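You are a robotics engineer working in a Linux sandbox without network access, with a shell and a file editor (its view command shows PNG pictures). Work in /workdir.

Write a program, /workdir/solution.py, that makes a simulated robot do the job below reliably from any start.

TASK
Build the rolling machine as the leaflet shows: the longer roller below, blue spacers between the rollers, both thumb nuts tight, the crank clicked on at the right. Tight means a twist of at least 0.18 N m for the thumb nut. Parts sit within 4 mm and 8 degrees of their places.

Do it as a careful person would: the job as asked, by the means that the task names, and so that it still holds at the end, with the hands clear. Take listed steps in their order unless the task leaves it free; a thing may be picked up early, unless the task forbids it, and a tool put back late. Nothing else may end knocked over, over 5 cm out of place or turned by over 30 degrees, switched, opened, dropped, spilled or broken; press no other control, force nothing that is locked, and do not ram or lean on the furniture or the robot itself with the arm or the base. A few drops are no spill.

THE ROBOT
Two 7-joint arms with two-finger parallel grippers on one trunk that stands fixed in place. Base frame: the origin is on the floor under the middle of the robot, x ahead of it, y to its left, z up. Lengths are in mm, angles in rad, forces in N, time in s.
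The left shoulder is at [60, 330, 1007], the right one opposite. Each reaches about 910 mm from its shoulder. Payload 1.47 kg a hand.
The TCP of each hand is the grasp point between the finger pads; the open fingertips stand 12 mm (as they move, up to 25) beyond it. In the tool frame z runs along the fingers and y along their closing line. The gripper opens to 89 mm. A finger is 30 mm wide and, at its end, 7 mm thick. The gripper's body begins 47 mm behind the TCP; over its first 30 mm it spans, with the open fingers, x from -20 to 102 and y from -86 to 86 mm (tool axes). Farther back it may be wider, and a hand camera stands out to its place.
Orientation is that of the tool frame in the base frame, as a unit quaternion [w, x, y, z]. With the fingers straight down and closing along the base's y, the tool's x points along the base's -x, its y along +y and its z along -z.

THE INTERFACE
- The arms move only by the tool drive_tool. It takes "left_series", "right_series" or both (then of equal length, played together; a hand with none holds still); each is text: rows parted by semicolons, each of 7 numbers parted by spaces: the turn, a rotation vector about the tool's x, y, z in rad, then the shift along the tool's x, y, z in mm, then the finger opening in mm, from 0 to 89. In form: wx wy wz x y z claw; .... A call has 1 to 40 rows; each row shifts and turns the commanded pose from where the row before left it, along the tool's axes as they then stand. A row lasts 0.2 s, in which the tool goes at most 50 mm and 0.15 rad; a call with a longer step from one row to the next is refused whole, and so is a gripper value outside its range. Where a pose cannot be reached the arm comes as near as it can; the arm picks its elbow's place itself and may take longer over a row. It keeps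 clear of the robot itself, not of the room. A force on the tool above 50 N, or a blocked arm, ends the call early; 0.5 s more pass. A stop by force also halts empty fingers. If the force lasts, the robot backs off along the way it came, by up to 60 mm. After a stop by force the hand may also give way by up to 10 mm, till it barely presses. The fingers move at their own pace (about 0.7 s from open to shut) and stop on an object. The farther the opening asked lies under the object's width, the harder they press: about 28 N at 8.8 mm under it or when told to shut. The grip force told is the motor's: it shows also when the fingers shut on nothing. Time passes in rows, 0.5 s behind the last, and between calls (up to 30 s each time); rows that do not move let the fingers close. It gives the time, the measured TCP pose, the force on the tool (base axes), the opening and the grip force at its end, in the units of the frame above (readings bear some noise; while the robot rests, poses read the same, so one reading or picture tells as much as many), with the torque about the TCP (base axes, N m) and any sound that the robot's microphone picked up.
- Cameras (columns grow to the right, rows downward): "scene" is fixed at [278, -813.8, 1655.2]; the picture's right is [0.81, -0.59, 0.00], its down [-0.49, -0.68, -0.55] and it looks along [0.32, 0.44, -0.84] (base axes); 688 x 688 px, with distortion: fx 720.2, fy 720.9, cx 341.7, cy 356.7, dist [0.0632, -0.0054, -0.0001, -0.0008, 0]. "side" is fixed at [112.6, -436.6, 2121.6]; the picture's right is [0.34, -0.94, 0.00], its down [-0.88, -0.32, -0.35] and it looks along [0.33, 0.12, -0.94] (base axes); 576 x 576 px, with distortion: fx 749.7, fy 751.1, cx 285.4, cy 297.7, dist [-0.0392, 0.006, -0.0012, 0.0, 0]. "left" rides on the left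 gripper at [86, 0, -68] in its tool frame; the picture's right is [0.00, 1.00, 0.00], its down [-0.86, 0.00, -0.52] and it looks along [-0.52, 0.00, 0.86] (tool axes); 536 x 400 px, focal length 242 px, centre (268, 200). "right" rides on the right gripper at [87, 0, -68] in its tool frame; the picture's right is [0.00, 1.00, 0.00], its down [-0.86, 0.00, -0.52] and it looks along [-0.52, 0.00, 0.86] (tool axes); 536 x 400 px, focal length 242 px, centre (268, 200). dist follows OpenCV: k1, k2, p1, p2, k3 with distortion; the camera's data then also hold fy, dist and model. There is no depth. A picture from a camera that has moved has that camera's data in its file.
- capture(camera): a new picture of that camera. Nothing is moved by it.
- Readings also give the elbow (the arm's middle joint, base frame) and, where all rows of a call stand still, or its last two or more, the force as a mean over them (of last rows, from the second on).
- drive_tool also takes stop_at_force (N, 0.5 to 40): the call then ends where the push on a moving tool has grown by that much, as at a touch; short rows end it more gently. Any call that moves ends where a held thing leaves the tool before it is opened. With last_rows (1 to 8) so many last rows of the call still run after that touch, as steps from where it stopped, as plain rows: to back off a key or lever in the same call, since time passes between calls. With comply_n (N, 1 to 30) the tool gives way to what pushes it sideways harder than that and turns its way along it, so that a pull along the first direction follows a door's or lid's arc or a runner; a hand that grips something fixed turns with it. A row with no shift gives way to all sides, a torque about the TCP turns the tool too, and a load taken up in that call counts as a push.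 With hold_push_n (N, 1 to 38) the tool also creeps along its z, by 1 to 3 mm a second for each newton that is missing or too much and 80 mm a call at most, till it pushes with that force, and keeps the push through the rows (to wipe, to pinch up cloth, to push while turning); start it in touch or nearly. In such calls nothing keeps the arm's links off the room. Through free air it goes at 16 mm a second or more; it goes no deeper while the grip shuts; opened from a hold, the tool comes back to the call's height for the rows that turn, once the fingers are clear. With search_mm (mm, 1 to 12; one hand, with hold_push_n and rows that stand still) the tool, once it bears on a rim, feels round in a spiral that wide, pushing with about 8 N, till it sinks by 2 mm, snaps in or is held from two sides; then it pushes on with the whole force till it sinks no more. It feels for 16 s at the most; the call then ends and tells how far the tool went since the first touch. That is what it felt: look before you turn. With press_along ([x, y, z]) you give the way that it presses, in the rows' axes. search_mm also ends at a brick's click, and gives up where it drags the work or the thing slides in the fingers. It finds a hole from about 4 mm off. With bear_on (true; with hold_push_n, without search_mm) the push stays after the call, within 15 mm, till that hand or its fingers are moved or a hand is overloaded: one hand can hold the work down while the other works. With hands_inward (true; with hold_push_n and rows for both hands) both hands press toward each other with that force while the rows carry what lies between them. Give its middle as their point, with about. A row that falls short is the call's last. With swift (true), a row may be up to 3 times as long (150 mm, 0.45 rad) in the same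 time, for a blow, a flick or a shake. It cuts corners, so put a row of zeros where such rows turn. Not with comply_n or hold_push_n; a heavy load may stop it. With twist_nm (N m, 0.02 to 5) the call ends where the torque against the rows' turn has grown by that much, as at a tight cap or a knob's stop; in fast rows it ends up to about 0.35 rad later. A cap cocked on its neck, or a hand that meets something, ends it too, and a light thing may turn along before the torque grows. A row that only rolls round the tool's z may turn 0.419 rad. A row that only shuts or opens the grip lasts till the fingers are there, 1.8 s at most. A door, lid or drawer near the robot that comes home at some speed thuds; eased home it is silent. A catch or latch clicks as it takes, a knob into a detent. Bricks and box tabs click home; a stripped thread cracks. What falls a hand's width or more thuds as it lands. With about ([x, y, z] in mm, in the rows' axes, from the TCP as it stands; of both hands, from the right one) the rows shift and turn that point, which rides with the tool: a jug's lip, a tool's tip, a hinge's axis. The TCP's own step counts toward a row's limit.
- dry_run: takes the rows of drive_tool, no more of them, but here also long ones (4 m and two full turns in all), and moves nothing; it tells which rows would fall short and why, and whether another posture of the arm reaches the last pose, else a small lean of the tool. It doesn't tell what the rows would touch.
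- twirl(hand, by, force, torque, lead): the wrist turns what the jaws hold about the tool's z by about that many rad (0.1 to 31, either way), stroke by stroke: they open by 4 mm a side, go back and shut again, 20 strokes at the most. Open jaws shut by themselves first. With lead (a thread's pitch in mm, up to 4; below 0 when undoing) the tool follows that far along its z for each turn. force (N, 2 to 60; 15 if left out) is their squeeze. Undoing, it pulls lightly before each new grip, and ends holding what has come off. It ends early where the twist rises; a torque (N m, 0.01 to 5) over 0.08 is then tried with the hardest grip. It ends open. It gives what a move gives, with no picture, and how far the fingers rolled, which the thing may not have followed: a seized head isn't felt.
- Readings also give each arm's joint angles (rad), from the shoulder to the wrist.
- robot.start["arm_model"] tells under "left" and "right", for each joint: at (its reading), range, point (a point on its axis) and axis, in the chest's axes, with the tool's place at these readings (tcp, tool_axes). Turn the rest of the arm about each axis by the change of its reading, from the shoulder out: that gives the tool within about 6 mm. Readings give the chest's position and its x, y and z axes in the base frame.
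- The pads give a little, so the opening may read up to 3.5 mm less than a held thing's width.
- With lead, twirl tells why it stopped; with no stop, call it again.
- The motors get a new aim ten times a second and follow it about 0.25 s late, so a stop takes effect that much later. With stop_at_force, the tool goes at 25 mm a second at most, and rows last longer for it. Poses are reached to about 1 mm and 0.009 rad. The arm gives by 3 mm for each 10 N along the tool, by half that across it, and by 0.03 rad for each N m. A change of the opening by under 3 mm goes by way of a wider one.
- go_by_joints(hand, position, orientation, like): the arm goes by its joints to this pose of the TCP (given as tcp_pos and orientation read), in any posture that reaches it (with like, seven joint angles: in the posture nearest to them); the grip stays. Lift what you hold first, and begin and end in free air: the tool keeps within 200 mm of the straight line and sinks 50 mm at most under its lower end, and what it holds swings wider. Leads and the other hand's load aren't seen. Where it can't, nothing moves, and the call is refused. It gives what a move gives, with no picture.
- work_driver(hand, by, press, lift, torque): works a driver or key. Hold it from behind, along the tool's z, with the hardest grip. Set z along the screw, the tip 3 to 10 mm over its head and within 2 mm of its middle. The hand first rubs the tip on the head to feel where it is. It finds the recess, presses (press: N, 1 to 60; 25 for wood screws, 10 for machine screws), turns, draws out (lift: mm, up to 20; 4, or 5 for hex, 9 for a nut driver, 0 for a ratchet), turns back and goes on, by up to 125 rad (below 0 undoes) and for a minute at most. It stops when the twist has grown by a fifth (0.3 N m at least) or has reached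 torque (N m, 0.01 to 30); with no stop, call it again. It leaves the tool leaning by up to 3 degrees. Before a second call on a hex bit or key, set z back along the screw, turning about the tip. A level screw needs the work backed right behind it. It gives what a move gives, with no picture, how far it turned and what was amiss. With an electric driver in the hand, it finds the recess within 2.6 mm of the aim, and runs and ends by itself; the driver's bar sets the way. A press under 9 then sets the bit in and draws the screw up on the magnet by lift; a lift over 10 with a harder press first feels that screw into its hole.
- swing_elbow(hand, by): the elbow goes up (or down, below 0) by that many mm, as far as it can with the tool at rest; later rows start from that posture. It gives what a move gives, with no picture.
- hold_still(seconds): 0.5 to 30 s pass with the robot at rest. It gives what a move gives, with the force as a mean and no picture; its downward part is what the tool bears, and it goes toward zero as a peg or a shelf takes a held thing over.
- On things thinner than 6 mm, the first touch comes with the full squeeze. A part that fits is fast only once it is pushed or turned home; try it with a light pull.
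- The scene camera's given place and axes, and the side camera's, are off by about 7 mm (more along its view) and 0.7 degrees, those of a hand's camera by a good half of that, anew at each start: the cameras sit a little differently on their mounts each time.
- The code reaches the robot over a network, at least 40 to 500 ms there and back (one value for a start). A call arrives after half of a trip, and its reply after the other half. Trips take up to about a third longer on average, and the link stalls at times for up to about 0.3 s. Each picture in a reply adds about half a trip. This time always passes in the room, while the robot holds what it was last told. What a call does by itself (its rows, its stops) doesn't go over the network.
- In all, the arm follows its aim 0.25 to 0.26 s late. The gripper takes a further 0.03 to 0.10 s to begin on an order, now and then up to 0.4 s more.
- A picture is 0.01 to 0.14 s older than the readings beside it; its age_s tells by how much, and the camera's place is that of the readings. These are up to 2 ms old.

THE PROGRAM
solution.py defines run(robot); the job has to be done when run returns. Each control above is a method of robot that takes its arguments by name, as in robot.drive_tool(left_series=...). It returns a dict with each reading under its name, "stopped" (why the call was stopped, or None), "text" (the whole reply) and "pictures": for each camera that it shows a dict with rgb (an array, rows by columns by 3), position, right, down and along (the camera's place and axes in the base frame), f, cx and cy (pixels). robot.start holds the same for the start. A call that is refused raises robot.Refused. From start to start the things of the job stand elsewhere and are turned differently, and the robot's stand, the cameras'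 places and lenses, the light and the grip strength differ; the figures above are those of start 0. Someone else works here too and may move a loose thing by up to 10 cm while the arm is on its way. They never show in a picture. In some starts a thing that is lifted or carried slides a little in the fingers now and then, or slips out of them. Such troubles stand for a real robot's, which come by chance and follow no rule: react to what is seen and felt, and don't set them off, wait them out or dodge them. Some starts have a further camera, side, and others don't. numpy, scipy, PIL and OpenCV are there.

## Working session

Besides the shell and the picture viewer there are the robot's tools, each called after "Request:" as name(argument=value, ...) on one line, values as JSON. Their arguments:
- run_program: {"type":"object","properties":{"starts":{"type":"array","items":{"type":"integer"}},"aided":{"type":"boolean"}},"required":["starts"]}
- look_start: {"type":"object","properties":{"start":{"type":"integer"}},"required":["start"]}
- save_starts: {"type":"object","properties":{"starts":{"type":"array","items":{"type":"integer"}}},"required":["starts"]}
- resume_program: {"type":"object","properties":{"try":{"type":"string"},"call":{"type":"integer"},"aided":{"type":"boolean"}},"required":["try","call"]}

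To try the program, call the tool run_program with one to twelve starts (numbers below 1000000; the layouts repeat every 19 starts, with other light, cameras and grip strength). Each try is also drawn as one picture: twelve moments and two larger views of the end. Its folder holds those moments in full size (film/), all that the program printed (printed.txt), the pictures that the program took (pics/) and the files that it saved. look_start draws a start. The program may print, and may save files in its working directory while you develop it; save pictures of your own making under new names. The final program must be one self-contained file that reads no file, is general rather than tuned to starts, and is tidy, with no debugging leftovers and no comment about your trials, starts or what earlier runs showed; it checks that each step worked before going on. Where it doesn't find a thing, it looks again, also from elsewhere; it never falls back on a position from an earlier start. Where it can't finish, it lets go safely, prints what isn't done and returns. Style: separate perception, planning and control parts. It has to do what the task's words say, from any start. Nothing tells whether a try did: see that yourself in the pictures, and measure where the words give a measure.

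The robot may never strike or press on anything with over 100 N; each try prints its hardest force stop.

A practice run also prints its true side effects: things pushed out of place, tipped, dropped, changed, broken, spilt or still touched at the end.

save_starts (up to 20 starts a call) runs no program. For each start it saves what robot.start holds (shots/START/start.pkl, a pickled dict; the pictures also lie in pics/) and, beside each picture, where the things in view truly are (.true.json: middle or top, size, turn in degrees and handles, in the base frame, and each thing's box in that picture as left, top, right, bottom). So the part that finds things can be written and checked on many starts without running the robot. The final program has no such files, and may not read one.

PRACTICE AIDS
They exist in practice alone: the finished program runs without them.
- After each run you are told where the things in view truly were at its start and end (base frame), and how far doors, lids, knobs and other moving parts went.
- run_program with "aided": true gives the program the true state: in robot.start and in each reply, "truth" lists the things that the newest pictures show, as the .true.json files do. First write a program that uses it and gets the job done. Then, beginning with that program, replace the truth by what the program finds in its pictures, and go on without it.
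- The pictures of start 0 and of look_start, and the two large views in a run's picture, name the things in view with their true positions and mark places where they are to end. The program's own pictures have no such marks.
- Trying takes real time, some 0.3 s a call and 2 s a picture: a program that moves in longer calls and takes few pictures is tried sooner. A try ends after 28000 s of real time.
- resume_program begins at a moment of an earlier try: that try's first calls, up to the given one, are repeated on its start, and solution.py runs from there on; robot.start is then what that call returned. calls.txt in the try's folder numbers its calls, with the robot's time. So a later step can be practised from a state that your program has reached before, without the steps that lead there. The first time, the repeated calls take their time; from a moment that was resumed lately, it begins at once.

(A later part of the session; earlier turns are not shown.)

```bash
cd /workdir && ls && wc -l src/*.py && cat dev/mk.sh && cat dev/hook.py && cat dev/scatter.py
```

```text
dev
old
pics
runs
shots
solution.py
src
src_v2
src_v3
start0
  213 src/10_geometry.py
  602 src/20_perception.py
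  372 src/30_planning.py
  148 src/40_control.py
  433 src/50_job.py
 1768 total
#!/bin/sh
cd /workdir && cat src/*.py dev/hook.py "$@" > solution.py && python3 -c "import ast;ast.parse(open('solution.py').read())" && wc -l solution.py


# ---- development hooks (not part of the final program) ----
import pickle as _pk, builtins as _b, traceback as _tb
np.set_printoptions(suppress=True, linewidth=250, precision=2)
_log = open('log.txt', 'w'); _n = [0, 0, 0]
def _fmt(a):
    if isinstance(a, np.ndarray) and a.shape == (4, 4):
        return '<%s %s>' % (a[:3, 3].round(1), np.degrees(rotation_vector(a)).round(1))
    if isinstance(a, (list, tuple)): return '(' + ' '.join(_fmt(x) for x in a) + ')'
    if isinstance(a, (float, np.floating)): return '%.2f' % a
    return str(a)
def note(*a):
    _log.write(' '.join(_fmt(x) for x in a) + '\n'); _log.flush()
def show(v, *sets):
    im = (255 * (v.image[..., ::-1] / 255) ** 0.7).astype(np.uint8); k = 2
    im = cv2.resize(im, None, fx=k, fy=k, interpolation=cv2.INTER_CUBIC)
    for n, sol in enumerate(sets):
        if len(sol):
            for a in outline(v, sol, v.hand)[1]: cv2.circle(im, tuple(np.int32(((a + .5) * k - .5) * 16)), 8, [(0, 255, 255), (255, 255, 0), (255, 0, 255)][n % 3], -1, cv2.LINE_AA, 4)
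    cv2.imwrite('show%03d.jpg' % _n[0], im); note('    SHOW', _n[0]); _n[0] += 1
def mark(b):
    d = {k: v for k, v in b.__dict__.items() if k not in ('robot', 'hand')}
    def plain(v):
        if isinstance(v, list): return [plain(x) for x in v]
        if hasattr(v, '__dict__'): return ('@', type(v).__name__, {k: plain(x) for k, x in v.__dict__.items()})
        return v
    _pk.dump({k: plain(v) for k, v in d.items()}, open('state%03d.pkl' % _n[1], 'wb')); note('MARK', _n[1])
def _restore(b, blob):
    import base64, zlib
    def back(v):
        if isinstance(v, list): return [back(x) for x in v]
        if isinstance(v, tuple) and len(v) == 3 and isinstance(v[0], str) and v[0] == '@':
            o = object.__new__(globals()[v[1]]); o.__dict__.update({k: back(x) for k, x in v[2].items()}); return o
        return v
    b.__dict__.update({k: back(v) for k, v in _pk.loads(zlib.decompress(base64.b64decode(blob))).items()})
class _Spy:
    def __init__(s, r): s._r = r; s.start = r.start; s.Refused = r.Refused; s.last = r.start
    def __getattr__(s, name):
        f = getattr(s._r, name)
        def g(**k):
            _n[1] += 1
            try: r = f(**k)
            except s.Refused as e:
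                note('      #%d' % _n[1], name, 'REFUSED', e); raise
            if name == 'capture':
                _pk.dump(dict(pictures=r['pictures'], truth=r.get('truth'), state={k: v for k, v in s.last.items() if k not in ('pictures', 'arm_model')}), open('shot%03d.pkl' % _n[2], 'wb')); note('      #%d' % _n[1], 'SHOT', _n[2]); _n[2] += 1
            elif 'right_tcp_pos' in r:
                s.last = r
                note('      #%d' % _n[1], name, len(k.get('right_series', '').split(';')), {a: b for a, b in k.items() if 'series' not in a and a not in ('hand', 'like', 'position', 'orientation')} or '', 't', r['time'], r['right_tcp_pos'], 'F', r['right_contact_force'], 'M', r['right_torque'], 'w', r['right_gripper_width'], r['right_gripper_force'], 'q', np.round(r['right_joint angles'], 1), r['stopped'] or '', {a: b for a, b in r.items() if a not in s.start and a != 'truth' and 'mean force' not in a and 'joints allow' not in a} or '')
            else: note('      #%d' % _n[1], name, r['text'][:400])
            return r
        return g
_run = run
def run(robot):
    try: _run(_Spy(robot))
    except Exception: note(_tb.format_exc()); print(_tb.format_exc()[-600:])

# ---- development only: lets the small parts fall near the frame, to practise finding and taking them again ----
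def _scatter(self, kinds):
    rng = np.random.default_rng(int(abs(self.scene.frame[0, 3]) * 1000) % 100000)
    for kind in kinds:
        try:
            self.fetch(kind, RIGHT if kind != 'crank' else 0) if kind != 'crank' else None
            if kind == 'crank':
                self.plan = Planner(self.kinematics, self.scene, self.scene.loose_of(kind)[0]).moving()
                self.pick(self.plan.part, self.plan.grip)
            xy = rng.uniform((-130, -200), (-20, 80)) if kind != 'crank' else rng.uniform((-60, -210), (20, -130))
            goal = pose(apply(self.scene.frame, (*xy, rng.uniform(95, 150))), self.hand.pose[:3, :3])
            self.pass_over(goal)
            self.hand.opening, self.hand.held_width, self.held = self.hand.width + 12, None, None
            a = rng.uniform(0, 6.28)
            self.hand.move(nudged(shifted(self.hand.aim, (14 * np.cos(a), 14 * np.sin(a), 10)), np.r_[0, 0, 0, rng.normal(0, 0.1, 3)]), step=10)
            note('SCATTERED', kind, xy, self.hand.pose[2, 3])
        except Mishap as m:
            note('scatter mishap', m)
            self.get_clear()
        self.scene.tumbled.add(kind)
def _build(self):
    self.set_up()
    for kind, end in STEPS:
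        if (kind, end) == ('pressure block', LEFT):
            _scatter(self, ['pressure block', 'pressure block', 'thumb nut', 'thumb nut'])
        if kind == 'crank':
            _scatter(self, ['crank'])
        mark(self)
        note("STEP", (kind, end))
        try:
            self.install(kind, end)
        except Impasse as e:
            print('IMPASSE', e); note('IMPASSE', e)
        self.scene.built.append(Part(kind, self.scene.frame @ seat(kind, end)))
        self.done.append((kind, end))
Builder.build = _build
```

```bash
cd /workdir && cat src/10_geometry.py
```

```text
"""Builds the rolling machine of the leaflet with the right arm.

The file has five parts: geometry (poses and the shapes of the kit), perception
(fitting those shapes to pictures), planning (grips that are in reach and clear),
control (guarded moves) and the job (the leaflet's steps, each with its check).
Lengths are in mm; angles are in degrees unless a name or comment says rad.
"""
import functools
import itertools
from dataclasses import dataclass, field, replace

import cv2
import numpy as np
from scipy.spatial import ConvexHull, KDTree
from scipy.spatial.transform import Rotation, Slerp

# =============================================================================
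# Geometry
# =============================================================================
X, Y, Z = np.eye(3)


def turn(axis, degrees):
    return Rotation.from_rotvec(np.radians(degrees) * np.asarray(axis, float)).as_matrix()


def pose(position=(0, 0, 0), rotation=None):
    matrix = np.eye(4)
    matrix[:3, 3] = position
    if rotation is not None:
        matrix[:3, :3] = rotation
    return matrix


def inverse(matrix):
    return pose(-matrix[:3, :3].T @ matrix[:3, 3], matrix[:3, :3].T)


def apply(matrix, points):
    return np.asarray(points, float) @ matrix[:3, :3].T + matrix[:3, 3]


def shifted(matrix, shift):
    """The pose, moved along the axes that it is given in."""
    return pose(shift) @ matrix


def nudged(matrix, step):
    """The pose, moved along and turned (rad) about its own axes."""
    return matrix @ pose(step[:3], Rotation.from_rotvec(step[3:6]).as_matrix())


def rotation_vector(matrix):
    return Rotation.from_matrix(matrix[:3, :3]).as_rotvec()


def difference(a, b):
    """Distance and angle between two poses."""
    return np.linalg.norm(a[:3, 3] - b[:3, 3]), np.degrees(np.linalg.norm(rotation_vector(inverse(a) @ b)))


def heading(vector):
    return np.degrees(np.arctan2(vector[1], vector[0]))


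def hand_axes(side, tilt=0.0):
    """Fingers down with the camera towards heading `side`; a positive tilt lifts the camera."""
    return turn(Z, side) @ turn(Y, -tilt) @ np.diag([1.0, -1.0, -1.0])


def box(low, high, bevel=0.0):
    low, high = np.array(low, float), np.array(high, float)
    signs = np.array(list(itertools.product((-1, 1), repeat=3)))
    half = np.abs(high - low) / 2
    insets = bevel * (1 - np.eye(3)) if bevel else [0]
    return np.concatenate([(low + high) / 2 + signs * (half - inset) for inset in insets])


def rod(axis, radius, start, end, bevel=0.6, at=(0, 0, 0)):
    """A cylinder along axis number `axis`."""
    angles = np.linspace(0, 2 * np.pi, 36, endpoint=False)
    rings = ((radius - bevel, start), (radius, start + bevel), (radius, end - bevel), (radius - bevel, end))
    points = [np.c_[r * np.cos(angles), r * np.sin(angles), np.full(len(angles), a)] for r, a in rings]
    return np.roll(np.concatenate(points), axis + 1, axis=1) + at


def placed(shape, matrix):
    """A shape is a list of convex solids, each given by its corners."""
    return [apply(matrix, solid) for solid in shape]


# The frame's axes: x away from the robot, y along the rollers to the left, z up from the table.
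POST_Y, POST_TOP, STUD_X, STUD_TOP = 83.2, 125.3, 19.5, 147.0
PIN_X, PIN_TOP, LEDGE_TOP = -53.0, 91.0, 77.0
LOWER_AXIS, UPPER_AXIS, BRIDGE_SEAT = 70.0, 100.0, 126.5
STUB_ROOT, STUB_END = 98.0, 112.0
LEFT, RIGHT = 1, -1


def frame_shape():
    solids = [box((-60, -100, 0), (54.8, 100, 7), 0.5)]
    for y in (POST_Y, -POST_Y):
        solids.append(box((-25.9, y - 7, 0), (25.9, y + 7, 61), 0.5))
        solids.append(box((-72, y - 5, 65.7), (-24, y + 5, LEDGE_TOP), 0.5))
        solids += [box((s * 8.6, y - 7, 0), (s * 25.9, y + 7, POST_TOP), 0.6) for s in (-1, 1)]
    return solids


def slider_shape(height):
    return [box((-7.9, -6.9, 0), (7.9, 6.9, height), 0.8), box((-11.9, -2.3, 0), (11.9, 2.3, height), 0.8)]


FRAME = frame_shape()
STUDS = [rod(2, 3, POST_TOP, STUD_TOP, at=(s * STUD_X, s * POST_Y, 0)) for s in (LEFT, RIGHT)]
PINS = [rod(2, 3, LEDGE_TOP, PIN_TOP, at=(PIN_X, s * POST_Y, 0)) for s in (LEFT, RIGHT)]
ROLLER_BODY = rod(1, 14, -75, 75, 1.0)
CRANK_THROW = 44.0
KNOB = rod(2, 8.8, 6, 42, 2.7, at=(CRANK_THROW, 0, 0))
HEIGHTS = {"spacer": 14, "pressure block": 18, "thumb nut": 14}
SHAPES = {
    "drive roller": [ROLLER_BODY, rod(1, 8, -STUB_ROOT, 93, 1.0), rod(1, 5, -STUB_END, 0, 1.0)],
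    "plain roller": [ROLLER_BODY, rod(1, 8, -93, 93, 1.0)],
    "bridge plate": [box((-28, -95, 0), (28, 95, 8), 0.3)],
    "feed plate": [box((-23, -95, 0), (23, 95, 4), 0.3)] + [box((-23, s * 63.5, 0), (23, s * 69.5, 16), 0.5) for s in (-1, 1)],
    "spacer": slider_shape(HEIGHTS["spacer"]),
    "pressure block": slider_shape(HEIGHTS["pressure block"]),
    "thumb nut": [rod(2, 13.4, 3, HEIGHTS["thumb nut"], 0.8), rod(2, 7, 0, 4, 0.5)],
    "crank": [rod(2, 11, 0, 18, 1.0), box((0, -6.7, 0), (CRANK_THROW + 6.5, 6.7, 6), 0.5), KNOB],
}

LONG_PARTS = ("drive roller", "plain roller", "bridge plate", "feed plate")
SLIDERS = ("spacer", "pressure block")


def seat(kind, end):
    """The part's place in the frame's axes; `end` tells the post, where there are two of a kind."""
    if kind == "crank":
        return pose((0, -STUB_ROOT, LOWER_AXIS), np.array([-Z, X, -Y]).T)
    return pose({"drive roller": (0, 0, LOWER_AXIS), "plain roller": (0, 0, UPPER_AXIS),
                 "spacer": (0, end * POST_Y, LOWER_AXIS + 8), "pressure block": (0, end * POST_Y, UPPER_AXIS + 8),
                 "bridge plate": (0, 0, BRIDGE_SEAT), "thumb nut": (end * STUD_X, end * POST_Y, BRIDGE_SEAT + 8),
                 "feed plate": (PIN_X, 0, LEDGE_TOP)}[kind])


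def symmetries(kind):
    """Turns about its z that leave the part as it was."""
    turns = {"drive roller": [0], "crank": [0], "thumb nut": range(0, 360, 30)}.get(kind, (0, 180))
    return [pose(rotation=turn(Z, angle)) for angle in turns]


@functools.cache
def lies(kind):
    """The ways in which a small part can rest on the level z = 0, upright first, with the headings that differ."""
    if kind in SLIDERS:
        ways = [(rotation, range(0, 180, 15)) for rotation in (np.eye(3), turn(X, 90), turn(Y, 90))]
    elif kind == "thumb nut":
        ways = [(np.eye(3), [0]), (turn(X, 180), [0]), (turn(X, 90), range(0, 360, 15))]
    else:
        ways = [(rotation, range(0, 360, 12)) for rotation in (np.eye(3), *(turn(X, s * 90) @ turn(Z, -s * 3) for s in (-1, 1)))]
    return [(resting(kind, rotation), yaws) for rotation, yaws in ways]


def resting(kind, rotation):
    """The pose in which the part, turned like this, rests on the level z = 0 over the origin."""
    corners = np.concatenate(SHAPES[kind]) @ rotation.T
    middle = (corners.min(axis=0) + corners.max(axis=0)) / 2
    return pose((-middle[0], -middle[1], -corners[:, 2].min()), rotation)


def surface_points(solids, spacing):
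    """Points spread over the faces of the solids."""
    points = list(solids)
    for solid in solids:
        for a, b, c in solid[ConvexHull(solid).simplices]:
            steps = int(max(np.linalg.norm(b - a), np.linalg.norm(c - a), np.linalg.norm(c - b)) / spacing) + 1
            u, v = np.array([(i, j) for i in range(steps + 1) for j in range(steps + 1 - i)]).T / steps
            points.append(a + np.outer(u, b - a) + np.outer(v, c - a))
    points = np.concatenate(points)
    return points[np.unique(np.round(points / (0.6 * spacing)), axis=0, return_index=True)[1]]


@functools.cache
def shape_points(kind):
    return surface_points(FRAME + STUDS + PINS if kind == "frame" else SHAPES[kind], 4.0)


PALM = [np.r_[box((-24, -54, -54), (24, 54, -56)), box((-40, -54, -138), (40, 54, -140))],
        box((-46, -56, -260), (46, 56, -140)), box((-56, -20, -124), (0, 20, -80))]
CAMERA_BODY = np.r_[box((70, -20, -108), (118, 20, -60)), box((35, -8, -135), (45, 8, -115))]
CAMERA_IN_TOOL = np.array([87.0, 0.0, -68.0])
OPEN = 89.0


def link_angle(opening):
    """The fingers swing on 55 mm links; this is the links' angle (rad) to the closing line."""
    return np.arccos((opening / 2 - 9) / 55)


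def fingertip(opening):
    """How far the fingertips stand beyond the TCP."""
    return 55 * np.sin(link_angle(opening)) - 30


def gripper_shape(opening):
    """The two fingers and their links, in tool axes."""
    tip, y, crank = fingertip(opening), opening / 2, link_angle(opening) - 0.54
    outer_link = [(y + 20, tip - 44), (y + 36, tip - 60), (35 + 57 * np.cos(crank), 57 * np.sin(crank) - 91), (35, -91), (y + 5, tip - 55)]
    finger = [box((-15.5, y, tip - 45), (15.5, y + 7, tip)), box((-11, y + 4, tip - 48), (11, y + 13, tip - 10)),
              np.r_[box((-16, y + 3, tip - 54), (16, y + 20, tip - 37)), box((-16, 8, -92), (16, 35, -80))],
              np.array([(x, *corner) for corner in outer_link for x in (-10, 10)])]
    return finger + [solid * (1, -1, 1) for solid in finger]
```

```bash
cd /workdir && cat src/20_perception.py
```

```text
# =============================================================================
# Perception
# =============================================================================
def chroma(colours):
    """Log red/green and log blue/green: these don't change with brightness."""
    logs = np.log(colours + 5.0)
    return np.stack([logs[..., 0] - logs[..., 1], logs[..., 2] - logs[..., 1]], axis=-1)


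def ramp(value, zero, one):
    return np.clip((value - zero) / (one - zero), 0, 1)


@dataclass
class Lens:
    """What is learnt of the hand camera: its offset on the mount, and the table's hue in it."""
    mount: np.ndarray = field(default_factory=lambda: np.zeros(6))
    table_hue: np.ndarray = field(default_factory=lambda: np.zeros(2))


TABLE_GUESS = 740.0
SLID = 2.2      # a held part that is seen this far from where it was gripped has slid
PALM_IN_VIEW = box((30, -50, -75), (45, 50, -53))
MATERIALS = {"frame": "red", "bridge plate": "red", "spacer": "blue", "pressure block": "brass", "crank": "grey",
             "thumb nut": "black", "drive roller": "grey", "plain roller": "grey", "feed plate": "grey"}


class View:
    """One picture of the hand camera, with the tool's pose and what the hand hides in it."""

    def __init__(self, picture, tool, opening, lens):
        self.image = picture["rgb"].astype(np.float32)
        self.size = np.array(self.image.shape[1::-1])
        u, _, v = np.linalg.svd(np.array([picture["right"], picture["down"], picture["along"]], float).T)
        self.given = pose(picture["position"], u @ v)
        self.focal = picture["f"]
        self.centre = np.array([picture["cx"], picture["cy"]]) - 0.5
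        self.tool, self.lens = tool, lens
        self.hand = placed([*gripper_shape(opening), PALM_IN_VIEW], tool)
        self._smooth = cv2.GaussianBlur(self.image, (0, 0), 0.8)
        self._maps = {}
        on_table = self.likeness("table") > 0.5
        self.table_light = np.median(self._smooth[on_table, 1]) if np.count_nonzero(on_table) > 2000 else 120.0

    @property
    def camera(self):
        return nudged(self.given, self.lens.mount)

    def project(self, points, camera=None):
        local = apply(inverse(self.camera if camera is None else camera), points)
        return local[..., :2] / np.maximum(local[..., 2:], 4.0) * self.focal + self.centre

    def on_level(self, pixel, z):
        """The point at height z that the pixel shows."""
        camera = self.camera
        ray = camera[:3, :3] @ np.append((np.asarray(pixel) - self.centre) / self.focal, 1)
        return camera[:3, 3] + ray * (z - camera[2, 3]) / min(ray[2], -1e-3)

    def scale_at(self, point):
        """Pixels per mm."""
        return self.focal / max(apply(inverse(self.camera), point)[2], 20.0)

    def shows(self, point, margin=0):
        pixel = self.project(point)
        ahead = apply(inverse(self.camera), point)[2] > 20
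        return ahead and np.all(pixel > margin) and np.all(pixel < self.size - 1 - margin)

    def silhouette(self, solids, grow=0):
        mask = np.zeros(self.image.shape[:2], np.uint8)
        for solid in solids:
            hull = cv2.convexHull(self.project(solid).astype(np.float32))
            cv2.fillConvexPoly(mask, np.int32(np.round(hull * 8)), 1, shift=3)
        if grow:
            mask = cv2.dilate(mask, cv2.getStructuringElement(cv2.MORPH_ELLIPSE, (2 * grow + 1,) * 2))
        return mask > 0

    def likeness_of(self, colours, material):
        """From 0 to 1: how much the colours look like the material."""
        hue = chroma(colours) - self.lens.table_hue
        red, blue, light = hue[..., 0], hue[..., 1], colours[..., 1]
        if material == "table":
            return ramp(np.abs(red), 0.09, 0.04) * ramp(np.abs(blue), 0.14, 0.07) * ramp(light, 25, 45)
        if material == "red":
            return ramp(red + 1.2 * np.minimum(blue, 0), 0.2, 0.5) * ramp(red, 0.3, 0.6)
        if material == "blue":
            return ramp(blue - red, 0.15, 0.55)
        if material == "brass":
            glaring, mirroring_red = ramp(light, 205, 230), ramp(-blue, 0.5, 0.7) * ramp(red, 0.5, 0.7)
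            return np.maximum.reduce([ramp(-blue - 1.1 * np.abs(red), 0.04, 0.25), glaring, mirroring_red])
        light = light / self.table_light
        neutral = ramp(red + 0.5 * blue, 0.04, 0.12) * ramp(red, -0.05, 0.03)
        if material == "black":
            neutral = neutral * ramp(light, 0.95, 0.7)
        return np.maximum(neutral, ramp(light, 0.5, 0.33)) * ramp(np.abs(red - blue), 0.6, 0.35)

    def likeness(self, material):
        if material not in self._maps:
            self._maps[material] = self.likeness_of(self._smooth, material).astype(np.float32)
        return self._maps[material]


def learn_table_hue(image):
    """The table is the greenest of the large, lit areas."""
    colours = cv2.GaussianBlur(np.float32(image), (0, 0), 2).reshape(-1, 3)
    hues = chroma(colours[colours[:, 1] > np.percentile(colours[:, 1], 45)])
    return np.median(hues[hues[:, 0] < np.percentile(hues[:, 0], 55)], axis=0)


def outline(view, solids, covers=(), spacing=2.5):
    """Points on the outline of the solids, with their pixels and outward normals in the picture."""
    camera = view.camera
    hulls = []
    for solid in [*solids, *covers]:
        pixels = view.project(solid, camera)
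        order = cv2.convexHull(pixels.astype(np.float32), returnPoints=False).ravel()
        sides = np.roll(pixels[order], -1, axis=0) - pixels[order]
        lengths = np.maximum(np.linalg.norm(sides, axis=1), 1e-9)
        hulls.append((solid[order], pixels[order], lengths, np.c_[sides[:, 1], -sides[:, 0]] / lengths[:, None]))
    found = []
    for number, (corners, _, lengths, normals) in enumerate(hulls[:len(solids)]):
        depths = apply(inverse(camera), corners)[:, 2]
        if depths.min() < 15:
            continue
        run = np.r_[0, np.cumsum(lengths)]
        stations = np.arange(spacing / 2, run[-1], spacing)
        side = np.searchsorted(run, stations) - 1
        after = (side + 1) % len(corners)
        share = (stations - run[side]) / lengths[side]
        share = share / depths[after] / (share / depths[after] + (1 - share) / depths[side])
        points = corners[side] + (corners[after] - corners[side]) * share[:, None]
        pixels, normals = view.project(points, camera), normals[side]
        keep = np.all((pixels > 4) & (pixels < view.size - 5), axis=1)
        for other, (_, starts, _, faces) in enumerate(hulls):
            if other != number:
                margin = -0.3 if other < len(solids) else 2.0
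                limits = (starts * faces).sum(axis=1)
                keep &= (pixels @ faces.T - limits).max(axis=1) > margin
                keep &= ((pixels + 2.5 * normals) @ faces.T - limits).max(axis=1) > 0.5
        found.append((points[keep], pixels[keep], normals[keep]))
    return [np.concatenate(column) for column in zip(*found)] if found else [np.zeros((0, n)) for n in (3, 2, 2)]


def find_edges(view, pixels, normals, reach, material):
    """Where the material ends along each normal (px from the given pixel), and how clearly (0 to 1)."""
    steps = np.arange(-reach - 3, reach + 3.01, 0.5)
    grid = (pixels[:, None] + normals[:, None] * steps[None, :, None]).astype(np.float32)
    colours = cv2.remap(view.image, grid[..., 0], grid[..., 1], cv2.INTER_LINEAR, borderMode=cv2.BORDER_REPLICATE)
    windows = np.lib.stride_tricks.sliding_window_view(colours, 13, axis=1)
    inner, outer = windows[..., 1:4].mean(axis=-1), windows[..., 9:12].mean(axis=-1)
    clarity = view.likeness_of(inner, material) - view.likeness_of(outer, material)
    dimmer = ramp((outer[..., 1] + 5) / (inner[..., 1] + 5), 1.1, 1.4) * view.likeness_of(outer, "table")
    clarity = np.maximum(clarity, dimmer)
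    contrast = np.linalg.norm(windows[..., 4:6].mean(axis=-1) - windows[..., 7:9].mean(axis=-1), axis=-1)
    merit = clarity * np.sqrt(contrast / (inner + outer + 10).mean(axis=-1)) / (1 + 0.5 * (steps[6:-6] / reach) ** 2)
    rows, best = np.arange(len(pixels)), merit.argmax(axis=1)
    inner, outer, window = inner[rows, best], outer[rows, best], windows[rows, best]
    change = inner - outer
    share = np.einsum("nck,nc->nk", window - outer[..., None], change) / ((change ** 2).sum(axis=1)[:, None] + 1e-6)
    return steps[best + 6] + np.clip((share[:, 2:11].sum(axis=1) - 4.5) * 0.5, -1.5, 1.5), clarity[rows, best]


def robust_solve(residuals, start, prior, spread, softness, rounds=3):
    """Gauss-Newton with Cauchy weights; the unknowns are held to `prior` within `spread`."""
    free = np.flatnonzero(spread)
    x = start.copy()
    for _ in range(rounds):
        values = residuals(x)
        slopes = np.array([(residuals(x + 1e-3 * spread * np.eye(len(x))[k]) - values) * 1e3 for k in free]).T
        weights = 1 / (1 + (values / softness) ** 2)
        normal = slopes.T @ (slopes * weights[:, None]) + np.eye(len(free))
        pull = slopes.T @ (weights * values) + (x - prior)[free] / spread[free]
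        x[free] -= spread[free] * np.linalg.solve(normal, pull)
    return x


@dataclass
class Fit:
    pose: np.ndarray
    support: float      # the share of the visible outline that was found in the pictures
    points: int         # how many outline points were visible


def fit_outline(views, shape, material, guess, spread, reach, covers=(), calibrate=False, bleed=0.0):
    """Moves the shape from `guess` till its outline lies on the edges in the views.

    `spread` tells how far it may be off along (mm) and about (degrees) its own axes, `reach` how far (mm)
    edges are sought, `bleed` by how much (px) blur may make it look larger or smaller all round.
    With `calibrate` the camera's place on its mount is fitted as well.
    """
    lens = views[0].lens
    spread = np.r_[spread[:3], np.radians(spread[3:]), [5, 5, 8, 0.01, 0.01, 0.01] if calibrate else np.zeros(6), bleed]
    x, prior = np.r_[np.zeros(6), lens.mount, 0], np.zeros(13)
    support, visible = 0.0, 0
    for stage in (reach, reach, reach / 2, reach / 4, 0, 0):
        current = nudged(guess, x)
        seen, visible = [], 0
        for view in views:
            points, pixels, normals = outline(view, placed(shape, current), [*view.hand, *covers])
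            visible += len(points)
            if len(points):
                pixel_reach = np.ceil(max(2.0, stage * view.scale_at(current[:3, 3])))
                offsets, clarity = find_edges(view, pixels, normals, pixel_reach, material)
                good = clarity > 0.3
                edges = pixels + normals * offsets[:, None]
                seen.append((view, apply(inverse(current), points[good]), edges[good], normals[good], pixel_reach))
        if sum(len(entry[1]) for entry in seen) < 8:
            return Fit(guess, 0.0, visible)

        def residuals(values):
            moved = nudged(guess, values)
            return np.concatenate([((view.project(apply(moved, local), nudged(view.given, values[6:])) - edges)
                                    * normals).sum(axis=1) for view, local, edges, normals, _ in seen]) + values[12]

        x = robust_solve(residuals, x, prior, spread, max(entry[4] for entry in seen) / 4)
        lens.mount = x[6:12].copy()
        support = np.count_nonzero(np.abs(residuals(x)) < 1.0) / visible
    return Fit(nudged(guess, x), support, visible)


def likeness_within(views, solids, material, covers=()):
    """The mean likeness of what the views show where the solids would be; None if they show too little."""
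    values = [view.likeness(material)[view.silhouette(solids) & ~view.silhouette([*view.hand, *covers], 2)]
              for view in views if view.shows(np.concatenate(solids).mean(axis=0))]
    values = np.concatenate(values) if values else []
    return float(np.mean(values)) if len(values) >= 12 else None


class TopMap:
    """A rectangle of the table on which the views are laid out, as seen from above."""
    CELL = 2.0

    def __init__(self, low, high):
        self.origin = np.array(low[:2], float)
        self.cells = tuple(int(n) for n in (np.array(high[:2]) - self.origin) / self.CELL)

    def points(self, z):
        flat = self.origin + np.moveaxis(np.indices(self.cells), 0, -1) * self.CELL
        return np.dstack([flat, np.full(self.cells, z)])

    def cell(self, points):
        cells = np.clip(np.int32((np.asarray(points)[..., :2] - self.origin) / self.CELL), 0, np.array(self.cells) - 1)
        return cells[..., 0], cells[..., 1]

    def layers(self, views, material, z, covers=()):
        """Each view's likeness to the material at height z, NaN where it doesn't show the cell."""
        points = self.points(z)
        layers = []
        for view in views:
            values = np.where(view.silhouette([*view.hand, *covers], 4), np.nan, view.likeness(material))
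            pixels = view.project(points).astype(np.float32)
            layers.append(cv2.remap(values, pixels[..., 0], pixels[..., 1], cv2.INTER_LINEAR, borderValue=np.nan))
        return np.array(layers)

    def agreed(self, views, material, z, covers=()):
        """High where the views that show a cell agree on the material."""
        layers = self.layers(views, material, z, covers)
        mean = np.nansum(layers, axis=0) / np.maximum(np.isfinite(layers).sum(axis=0), 1)
        return np.float32(mean + np.nan_to_num(np.fmin.reduce(layers))) / 2

    def footprint(self, shape, yaw, radius):
        mask = np.zeros((2 * radius + 1,) * 2, np.uint8)
        for solid in placed(shape, pose(rotation=turn(Z, yaw))):
            hull = cv2.convexHull((solid[:, 1::-1] / self.CELL + radius).astype(np.float32))
            hull -= 0.2 * np.sign(hull - hull.mean(axis=0))
            cv2.fillConvexPoly(mask, np.int32(np.round(hull * 8)), 1, shift=3)
        return mask

    def matches(self, values, shape, yaws, count, allowed=True):
        """The best of the allowed places for the shape's footprint, as (score, x, y, yaw)."""
        radius = int(max(np.linalg.norm(solid[:, :2], axis=1).max() for solid in shape) / self.CELL) + 5
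        best, best_yaw = np.full(values.shape, -1.0), np.zeros(values.shape)
        for yaw in yaws:
            inside = self.footprint(shape, yaw, radius)
            ring = cv2.dilate(inside, np.ones((7, 7), np.uint8)) - inside
            score = cv2.filter2D(values, -1, np.float32(inside / inside.sum() - ring / ring.sum()),
                                 borderType=cv2.BORDER_CONSTANT)
            best_yaw[score > best] = yaw
            best = np.maximum(best, np.where(allowed, score, -1.0))
        found = []
        for _ in range(count):
            cell = np.unravel_index(best.argmax(), best.shape)
            found.append((best[cell], *(self.origin + self.CELL * np.array(cell)), best_yaw[cell]))
            taken = np.zeros(np.add(best.shape, 2 * radius), np.uint8)
            window = tuple(slice(k, k + 2 * radius + 1) for k in cell)
            taken[window] = self.footprint(shape, best_yaw[cell], radius)
< truncated lines 286-321 >
...ose: np.ndarray
    support: float = 0.0    # how well the pictures have borne the pose out

    @property
    def solids(self):
        return placed(SHAPES[self.kind], self.pose)

    @property
    def points(self):
        return apply(self.pose, shape_points(self.kind))

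    @property
    def foot(self):
        """The point under the part's middle, on what it rests on."""
        corners = np.concatenate(self.solids)
        return np.r_[(corners.min(axis=0) + corners.max(axis=0))[:2] / 2, corners[:, 2].min()]

    @property
    def upright(self):
        return self.pose[2, 2] > 0.9


def refit(views, part, covers, reach=4.0, rise=0.5):
    """The part's pose once more, as it rests: free to slide and turn, and to be `rise` higher or lower."""
    foot = pose(part.foot)
    shape = placed(SHAPES[part.kind], inverse(foot) @ part.pose)
    yaw = 0 if part.kind == "thumb nut" and abs(part.pose[2, 2]) > 0.9 else 15
    fit = fit_outline(views, shape, MATERIALS[part.kind], foot, (reach, reach, rise, 0, 0, yaw), reach, covers)
    return Part(part.kind, fit.pose @ inverse(foot) @ part.pose, fit.support if fit.points > 15 else 0.0)


def clearest(views, solids, covers, count=4):
    """The views that show the solids largest and least hidden."""
    def worth(view):
        mask = view.silhouette(solids)
        free = np.count_nonzero(mask & ~view.silhouette([*view.hand, *covers], 2)) / max(np.count_nonzero(mask), 1)
        framed = np.mean([view.shows(point, 5) for point in corners[::max(len(corners) // 12, 1)]])
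        return (free * framed) ** 4 * view.scale_at(corners[0])

    corners = np.concatenate(solids)
    ranked = sorted(((worth(view), number) for number, view in enumerate(views) if view.shows(corners.mean(axis=0))))
    return [views[number] for value, number in ranked[::-1][:count] if value > 0.01]


def tell_roller(views, roller, covers):
    """The roller under its right name and the right way round, told by how far its ends reach."""
    votes = np.nansum(WORKSPACE.layers(views, "grey", roller.pose[2, 3], covers) - 0.6, axis=0) - 0.05

    def score(part):
        cells = np.argwhere(WORKSPACE.footprint(SHAPES[part.kind], heading(part.pose[:, 0]), 60)) - 59.5
        return votes[WORKSPACE.cell(part.pose[:2, 3] + cells * WORKSPACE.CELL)].sum()

    return max((Part(kind, roller.pose @ pose((0, shift, 0), turn(Z, yaw))) for shift in range(-24, 25, 2)
                for kind, yaw in (("plain roller", 0), ("drive roller", 0), ("drive roller", 180))), key=score)


RACK_LEVELS = {"drive roller": 8, "plain roller": 8, "bridge plate": 20, "feed plate": 20}


def find_long_parts(views, kind, level, allowed, covers):
    """Rollers and plates are found by their footprints."""
    sought = "plain roller" if "roller" in kind else kind
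    rest = pose((0, 0, level + (14 if "roller" in kind else 0)))
    shape = placed(SHAPES[sought], rest)
    values = WORKSPACE.agreed(views, MATERIALS[kind], shape[0][:, 2].mean(), covers)
    found = []
    for score, x, y, yaw in WORKSPACE.matches(values, shape, range(0, 180, 3), 4, allowed):
        part = Part(sought, pose((x, y, 0), turn(Z, yaw)) @ rest)
        chosen = clearest(views, part.solids, covers) if score > 0.35 else []
        if chosen:
            part = refit(chosen, part, covers, 6.0)
            if "roller" in kind:
                part = refit(chosen, tell_roller(chosen, part, covers), covers)
            part.support *= likeness_within(chosen, part.solids, MATERIALS[kind], covers) or 0
            found.append(part)
    return [part for part in found if part.kind == kind]


def centre_of(mask):
    moments = cv2.moments(np.uint8(mask), True)
    return np.array([moments["m10"], moments["m01"]]) / max(moments["m00"], 1)


def blob_at(view, material, solids):
    """The patches of the material that the view shows in the solids' place."""
    labels = cv2.connectedComponents(np.uint8((view.likeness(material) > 0.5) & ~view.silhouette(view.hand, 1)))[1]
    counts = np.bincount(labels[view.silhouette(solids)], minlength=2)[1:]
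    return np.isin(labels, 1 + np.flatnonzero(counts > 0.3 * counts.max()))


def agreement(view, part, blob, covers=()):
    """From 0 to 1: how far the part's silhouette and the blob are the same, where nothing hides them."""
    mask, free = view.silhouette(part.solids), ~view.silhouette([*view.hand, *covers])
    return np.count_nonzero(mask & blob & free) / max(np.count_nonzero((mask | blob) & free), 1)


def match_blob(view, blob, kind, place, lie, yaws):
    """The part laid under the blob at each of the headings, as (agreement, part)."""
    middle = view.on_level(centre_of(blob), place[2] + 8)
    for yaw in yaws:
        part = Part(kind, pose(place, turn(Z, yaw)) @ lie)
        part.pose = shifted(part.pose, middle - view.on_level(centre_of(view.silhouette(part.solids)), place[2] + 8))
        yield agreement(view, part, blob), part


def recognise(views, kind, place, covers, ways, expected=None):
    """The part that best explains what the views show at the place, lying in one of the ways; None if none does."""
    core = expected.solids if expected else [box(place + (-6, -6, 3), place + (6, 6, 9))]
    blobs = [(view, blob_at(view, MATERIALS[kind], core)) for view in views]
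    blobs = [(view, blob) for view, blob in blobs if blob.any()]
    guesses = [expected] if expected and blobs else []
    for lie, yaws in ways:
        matches = [match for view, blob in blobs[:3] for match in match_blob(view, blob, kind, place, lie, yaws)]
        guesses += [part for value, part in sorted(matches, key=lambda match: -match[0])[:3] if value > 0.4]
    options = []
    for guess in guesses:
        part = refit(views, guess, covers)
        part.support *= np.mean([agreement(view, part, blob, covers) for view, blob in blobs]) ** 0.5
        if kind == "crank":     # from above, only the black knob tells its ends apart
            part.support *= 0.4 + 0.6 * ramp(likeness_within(views, placed([KNOB], part.pose), "black", covers) or 0, 0.2, 0.7)
        options.append((part.support + 0.05 * (guess is expected), part))
    return max(options, key=lambda option: option[0], default=(0, None))[1]


def find_bare_table(views, table, covers):
    """Two maps: where the bare table is seen, and what lies within the table's edges."""
    seen = np.nan_to_num(np.fmax.reduce(WORKSPACE.layers(views, "table", table, covers))) > 0.5
    _, labels, sizes, _ = cv2.connectedComponentsWithStats(cv2.morphologyEx(np.uint8(seen), cv2.MORPH_OPEN, np.ones((5, 5))))
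    bare = np.uint8(labels == 1 + sizes[1:, cv2.CC_STAT_AREA].argmax())
    return bare, cv2.fillConvexPoly(np.zeros_like(bare), cv2.convexHull(cv2.findNonZero(bare)), 1)


def find_small_parts(views, kind, level, weights, covers, ways):
    """Small parts are blobs of their material that stand out from what lies round them."""
    values = WORKSPACE.agreed(views, MATERIALS[kind], level + 6, covers)
    values = (cv2.blur(values, (7, 7)) - 0.7 * cv2.blur(values, (31, 31))) * weights
    found = []
    for _ in range(8):
        cell = np.unravel_index(values.argmax(), values.shape)
        if values[cell] < 0.28:
            break
        cv2.circle(values, (int(cell[1]), int(cell[0])), 12, 0, -1)
        place = WORKSPACE.points(level)[cell]
        found.append(recognise(clearest(views, [box(place - (15, 15, 0), place + 15)], covers), kind, place, covers, ways))
    return [part for part in found if part]


def overlap(part, other):
    """Whether two parts claim the same place."""
    points = part.points[::5] * (1, 1, 0.3)
    return np.mean(KDTree(other.points * (1, 1, 0.3)).query(points)[0] < 5) > 0.25


def fit_held(view, part):
    """The held part (in tool axes) as the view shows it, and how far it has slid on the pads (infinite if in doubt)."""
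    attitude, guess = pose(rotation=part.pose[:3, :3]), view.tool @ pose(part.pose[:3, 3])
    shape = placed(SHAPES[part.kind], attitude)
    points = outline(view, placed(shape, guess), view.hand)[0]

    def slide(fit):
        """How far it has moved across the line of sight; one view tells little along that line."""
        rows = (view.project(apply(fit.pose @ inverse(guess), points)) - view.project(points))[:, 1]
        return np.median(np.abs(rows) / [view.scale_at(point) for point in points])

    near, far = (fit_outline([view], shape, MATERIALS[part.kind], guess, spread, reach, bleed=1.0)
                 for spread, reach in (((1.5, 1, 1, 1, 2, 1), 3), ((5, 1, 5, 1, 8, 1), 9)))
    fit = far if far.support > near.support + (0.1 if slide(far) > SLID else 0.3) else near
    note("  in hand", near.points, near.support, inverse(guess) @ near.pose, slide(near), far.support, inverse(guess) @ far.pose, slide(far))
    return inverse(view.tool) @ fit.pose @ attitude, np.inf if fit is far or fit.support < 0.3 else slide(fit)


def in_front(view, solids, others):
    """Those of the other solids that hide some of the solids."""
    eye = view.camera[:3, 3]
    rays = surface_points(solids, 5.0) - eye
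    hiding = []
    for other in others:
        faces = ConvexHull(other).equations
        slopes = rays @ faces[:, :3].T
        shares = -(faces[:, :3] @ eye + faces[:, 3]) / np.where(slopes == 0, 1e-9, slopes)
        enter, leave = np.where(slopes < 0, shares, 0).max(axis=1), np.where(slopes >= 0, shares, 2).min(axis=1)
        if np.any((enter < leave) & (enter < 0.985)):
            hiding.append(other)
    return hiding


def presence(view, kind, place, others):
    """From 0 to 1: how well a view of the post's outside shows the part at the place."""
    solids = placed(SHAPES[kind], place)
    value = likeness_within([view], solids, MATERIALS[kind], in_front(view, solids, others)) or 0.0
    if kind == "plain roller":      # the roller below looks the same, but doesn't hide the spacer's top
        value *= 1 - (likeness_within([view], placed([rod(1, 6, -93, -91)], place), "blue") or 0.0)
    return value


@dataclass
class Scene:
    """What is known of the table and the things on it."""
    frame: np.ndarray
    leaflet: list = field(default_factory=list)
    loose: list = field(default_factory=list)
    built: list = field(default_factory=list)
    failed: list = field(default_factory=list)      # tool poses at which taking a part went wrong
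    tumbled: set = field(default_factory=set)       # kinds of which a part may lie anywhere and any way up
    room: np.ndarray = None     # for each cell of the workspace: how far it is from the table's edge

    @property
    def table(self):
        return self.frame[2, 3]

    @property
    def machine(self):
        return [*placed(FRAME + STUDS + PINS, self.frame), *(solid for part in self.built for solid in part.solids)]

    def loose_of(self, kind):
        return [part for part in self.loose if part.kind == kind]

    def covers(self, level, kind):
        """The solids that may hide a loose part of the kind that rests on the level."""
        long_parts = [] if kind in LONG_PARTS else [part for part in self.loose if part.kind in LONG_PARTS]
        solids = self.machine + self.leaflet + [solid for part in long_parts for solid in part.solids]
        return [solid for solid in solids if solid[:, 2].max() > level + 13]

    def obstacles(self, without=None):
        """Points on all things."""
        points = [part.points for part in self.loose + self.built if part is not without]
        points += [surface_points(self.leaflet, 12.0)] if self.leaflet else []
        return np.concatenate([apply(self.frame, shape_points("frame")), *points])

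    def shelves(self, bare, within):
        """The levels on which a dropped part may have come to rest, each with a map of its extent."""
        yield self.table, within
        yield self.table + 7.5, within * (1 - cv2.erode(bare, np.ones((5, 5))))
        for plate in [part for part in self.loose + self.built if "plate" in part.kind]:
            corners = np.int32(WORKSPACE.cell(plate.solids[0]))[::-1].T
            yield plate.solids[0][:, 2].max(), cv2.fillConvexPoly(np.zeros_like(bare), cv2.convexHull(corners.copy()), 1)

    def add(self, found, least):
        """Takes on the parts that are seen well enough and don't claim another's place, the best seen first."""
        for part in sorted(found, key=lambda part: -part.support):
            if part.support > least and not any(overlap(part, other) for other in self.loose):
                self.loose.append(part)

    def ways_to_lie(self, kind):
        return lies(kind) if kind in self.tumbled else lies(kind)[:1]

    def update(self, views, kinds, missed=None):
        """Finds the loose parts of these kinds anew; one of the kind `missed` is also sought in unusual places."""
        self.loose, table = [], self.table
        bare, within = find_bare_table(views, table, self.covers(table, None))
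        self.room = cv2.distanceTransform(within, cv2.DIST_L2, 3) * WORKSPACE.CELL
        off_frame = np.any(np.abs(apply(inverse(self.frame), WORKSPACE.points(0))[..., :2]) > (60, 100), axis=-1)
        in_the_open = (self.room > 6) * ramp(cv2.blur(np.float32(bare | 1 - within), (45, 45)), 0.35, 0.5)

        def find(kind, level, weights):
            if kind in LONG_PARTS:
                return find_long_parts(views, kind, level, off_frame & (self.room > 25), self.covers(level, kind))
            return find_small_parts(views, kind, level, weights, self.covers(level, kind), self.ways_to_lie(kind))

        found = [part for kind in kinds if kind in LONG_PARTS for part in find(kind, table + RACK_LEVELS[kind], None)]
        self.add(found + (find(missed, table, None) if missed in LONG_PARTS else []), 0.3)
        self.add([part for kind in kinds if kind not in LONG_PARTS for part in find(kind, table, in_the_open)], 0.3)
        if missed and missed not in LONG_PARTS:
            found = [part for shelf in self.shelves(bare, np.uint8(self.room > 6)) for part in find(missed, *shelf)]
            self.add(found, 0.2 if missed in SLIDERS else 0.36)

    def look_closely(self, views, part):
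        """The loose part as close views show it, where it was expected; None if it isn't there."""
        covers, view = self.covers(part.foot[2], part.kind), views[-1]
        seen = refit(views, part, covers)
        if part.kind not in LONG_PARTS and part.support == 0 and seen.support < 0.6:
            lie = resting(part.kind, part.pose[:3, :3])
            seen = recognise(views, part.kind, part.foot, covers, [(lie, range(0, 360, 15))], part) or seen
        filled = likeness_within([view], seen.solids, MATERIALS[part.kind], covers)
        note("  seen", part.kind, seen.support, filled, inverse(part.pose) @ seen.pose)
        if filled is not None and filled < 0.5:
            return None
        if len(outline(view, part.solids, [*view.hand, *covers])[0]) < 20:     # too much of it is hidden to tell
            return part
        return seen if seen.support > 0.22 else None
```

```bash
cd /workdir && sed -n 280,325p src/20_perception.py
```

```text
        for _ in range(count):
            cell = np.unravel_index(best.argmax(), best.shape)
            found.append((best[cell], *(self.origin + self.CELL * np.array(cell)), best_yaw[cell]))
            taken = np.zeros(np.add(best.shape, 2 * radius), np.uint8)
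            window = tuple(slice(k, k + 2 * radius + 1) for k in cell)
            taken[window] = self.footprint(shape, best_yaw[cell], radius)
            best[cv2.dilate(taken, np.ones((7, 7), np.uint8))[radius:-radius, radius:-radius] > 0] = -1.0
        return found


WORKSPACE = TopMap((200, -820), (950, 140))


def find_frame(views):
    """The frame's rough pose, found by its base plate."""
    fits = []
    for _, x, y, yaw in WORKSPACE.matches(WORKSPACE.agreed(views, "red", TABLE_GUESS + 7), FRAME[:1], range(-28, 29, 4), 2):
        fits.append(fit_outline(views, FRAME, "red", pose((x, y, TABLE_GUESS), turn(Z, yaw)), (20, 20, 10, 0, 0, 5), 15))
    return max(fits, key=lambda fit: fit.support)


def find_leaflet(views, frame):
    """The leaflet's stand as a wedge, found by the edge at which the table ends behind the frame."""
    area = TopMap(frame[:3, 3] + (60, -330, 0), frame[:3, 3] + (400, 330, 0))
    layers = area.layers(views, "table", frame[2, 3], placed(FRAME, frame))
    hidden = np.uint8(np.nan_to_num(np.fmax.reduce(layers)) < 0.3)
    hidden = cv2.morphologyEx(hidden, cv2.MORPH_OPEN, np.ones((15, 15), np.uint8))
    columns = np.arange(area.cells[1])
    depth = np.cumprod(hidden[::-1], axis=0).sum(axis=0)
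    edge = area.origin + area.CELL * np.c_[area.cells[0] - depth, columns]
    behind = np.abs(edge[:, 1] - frame[1, 3]) < 50
    slope, offset = np.polyfit(edge[behind, 1], edge[behind, 0], 1)
    on_line = edge[np.abs(edge[:, 0] - offset - slope * edge[:, 1]) < 12, 1]
    low, high = on_line.min() - 10, on_line.max() + 10
    corners = [(offset + slope * y + back, y, frame[2, 3] + up) for y in (low, high) for back, up in ((0, 0), (155, 275), (300, 0))]
    return np.array(corners)


@dataclass(eq=False)
class Part:
    kind: str
    pose: np.ndarray
    support: float = 0.0    # how well the pictures have borne the pose out

    @property
    def solids(self):
```

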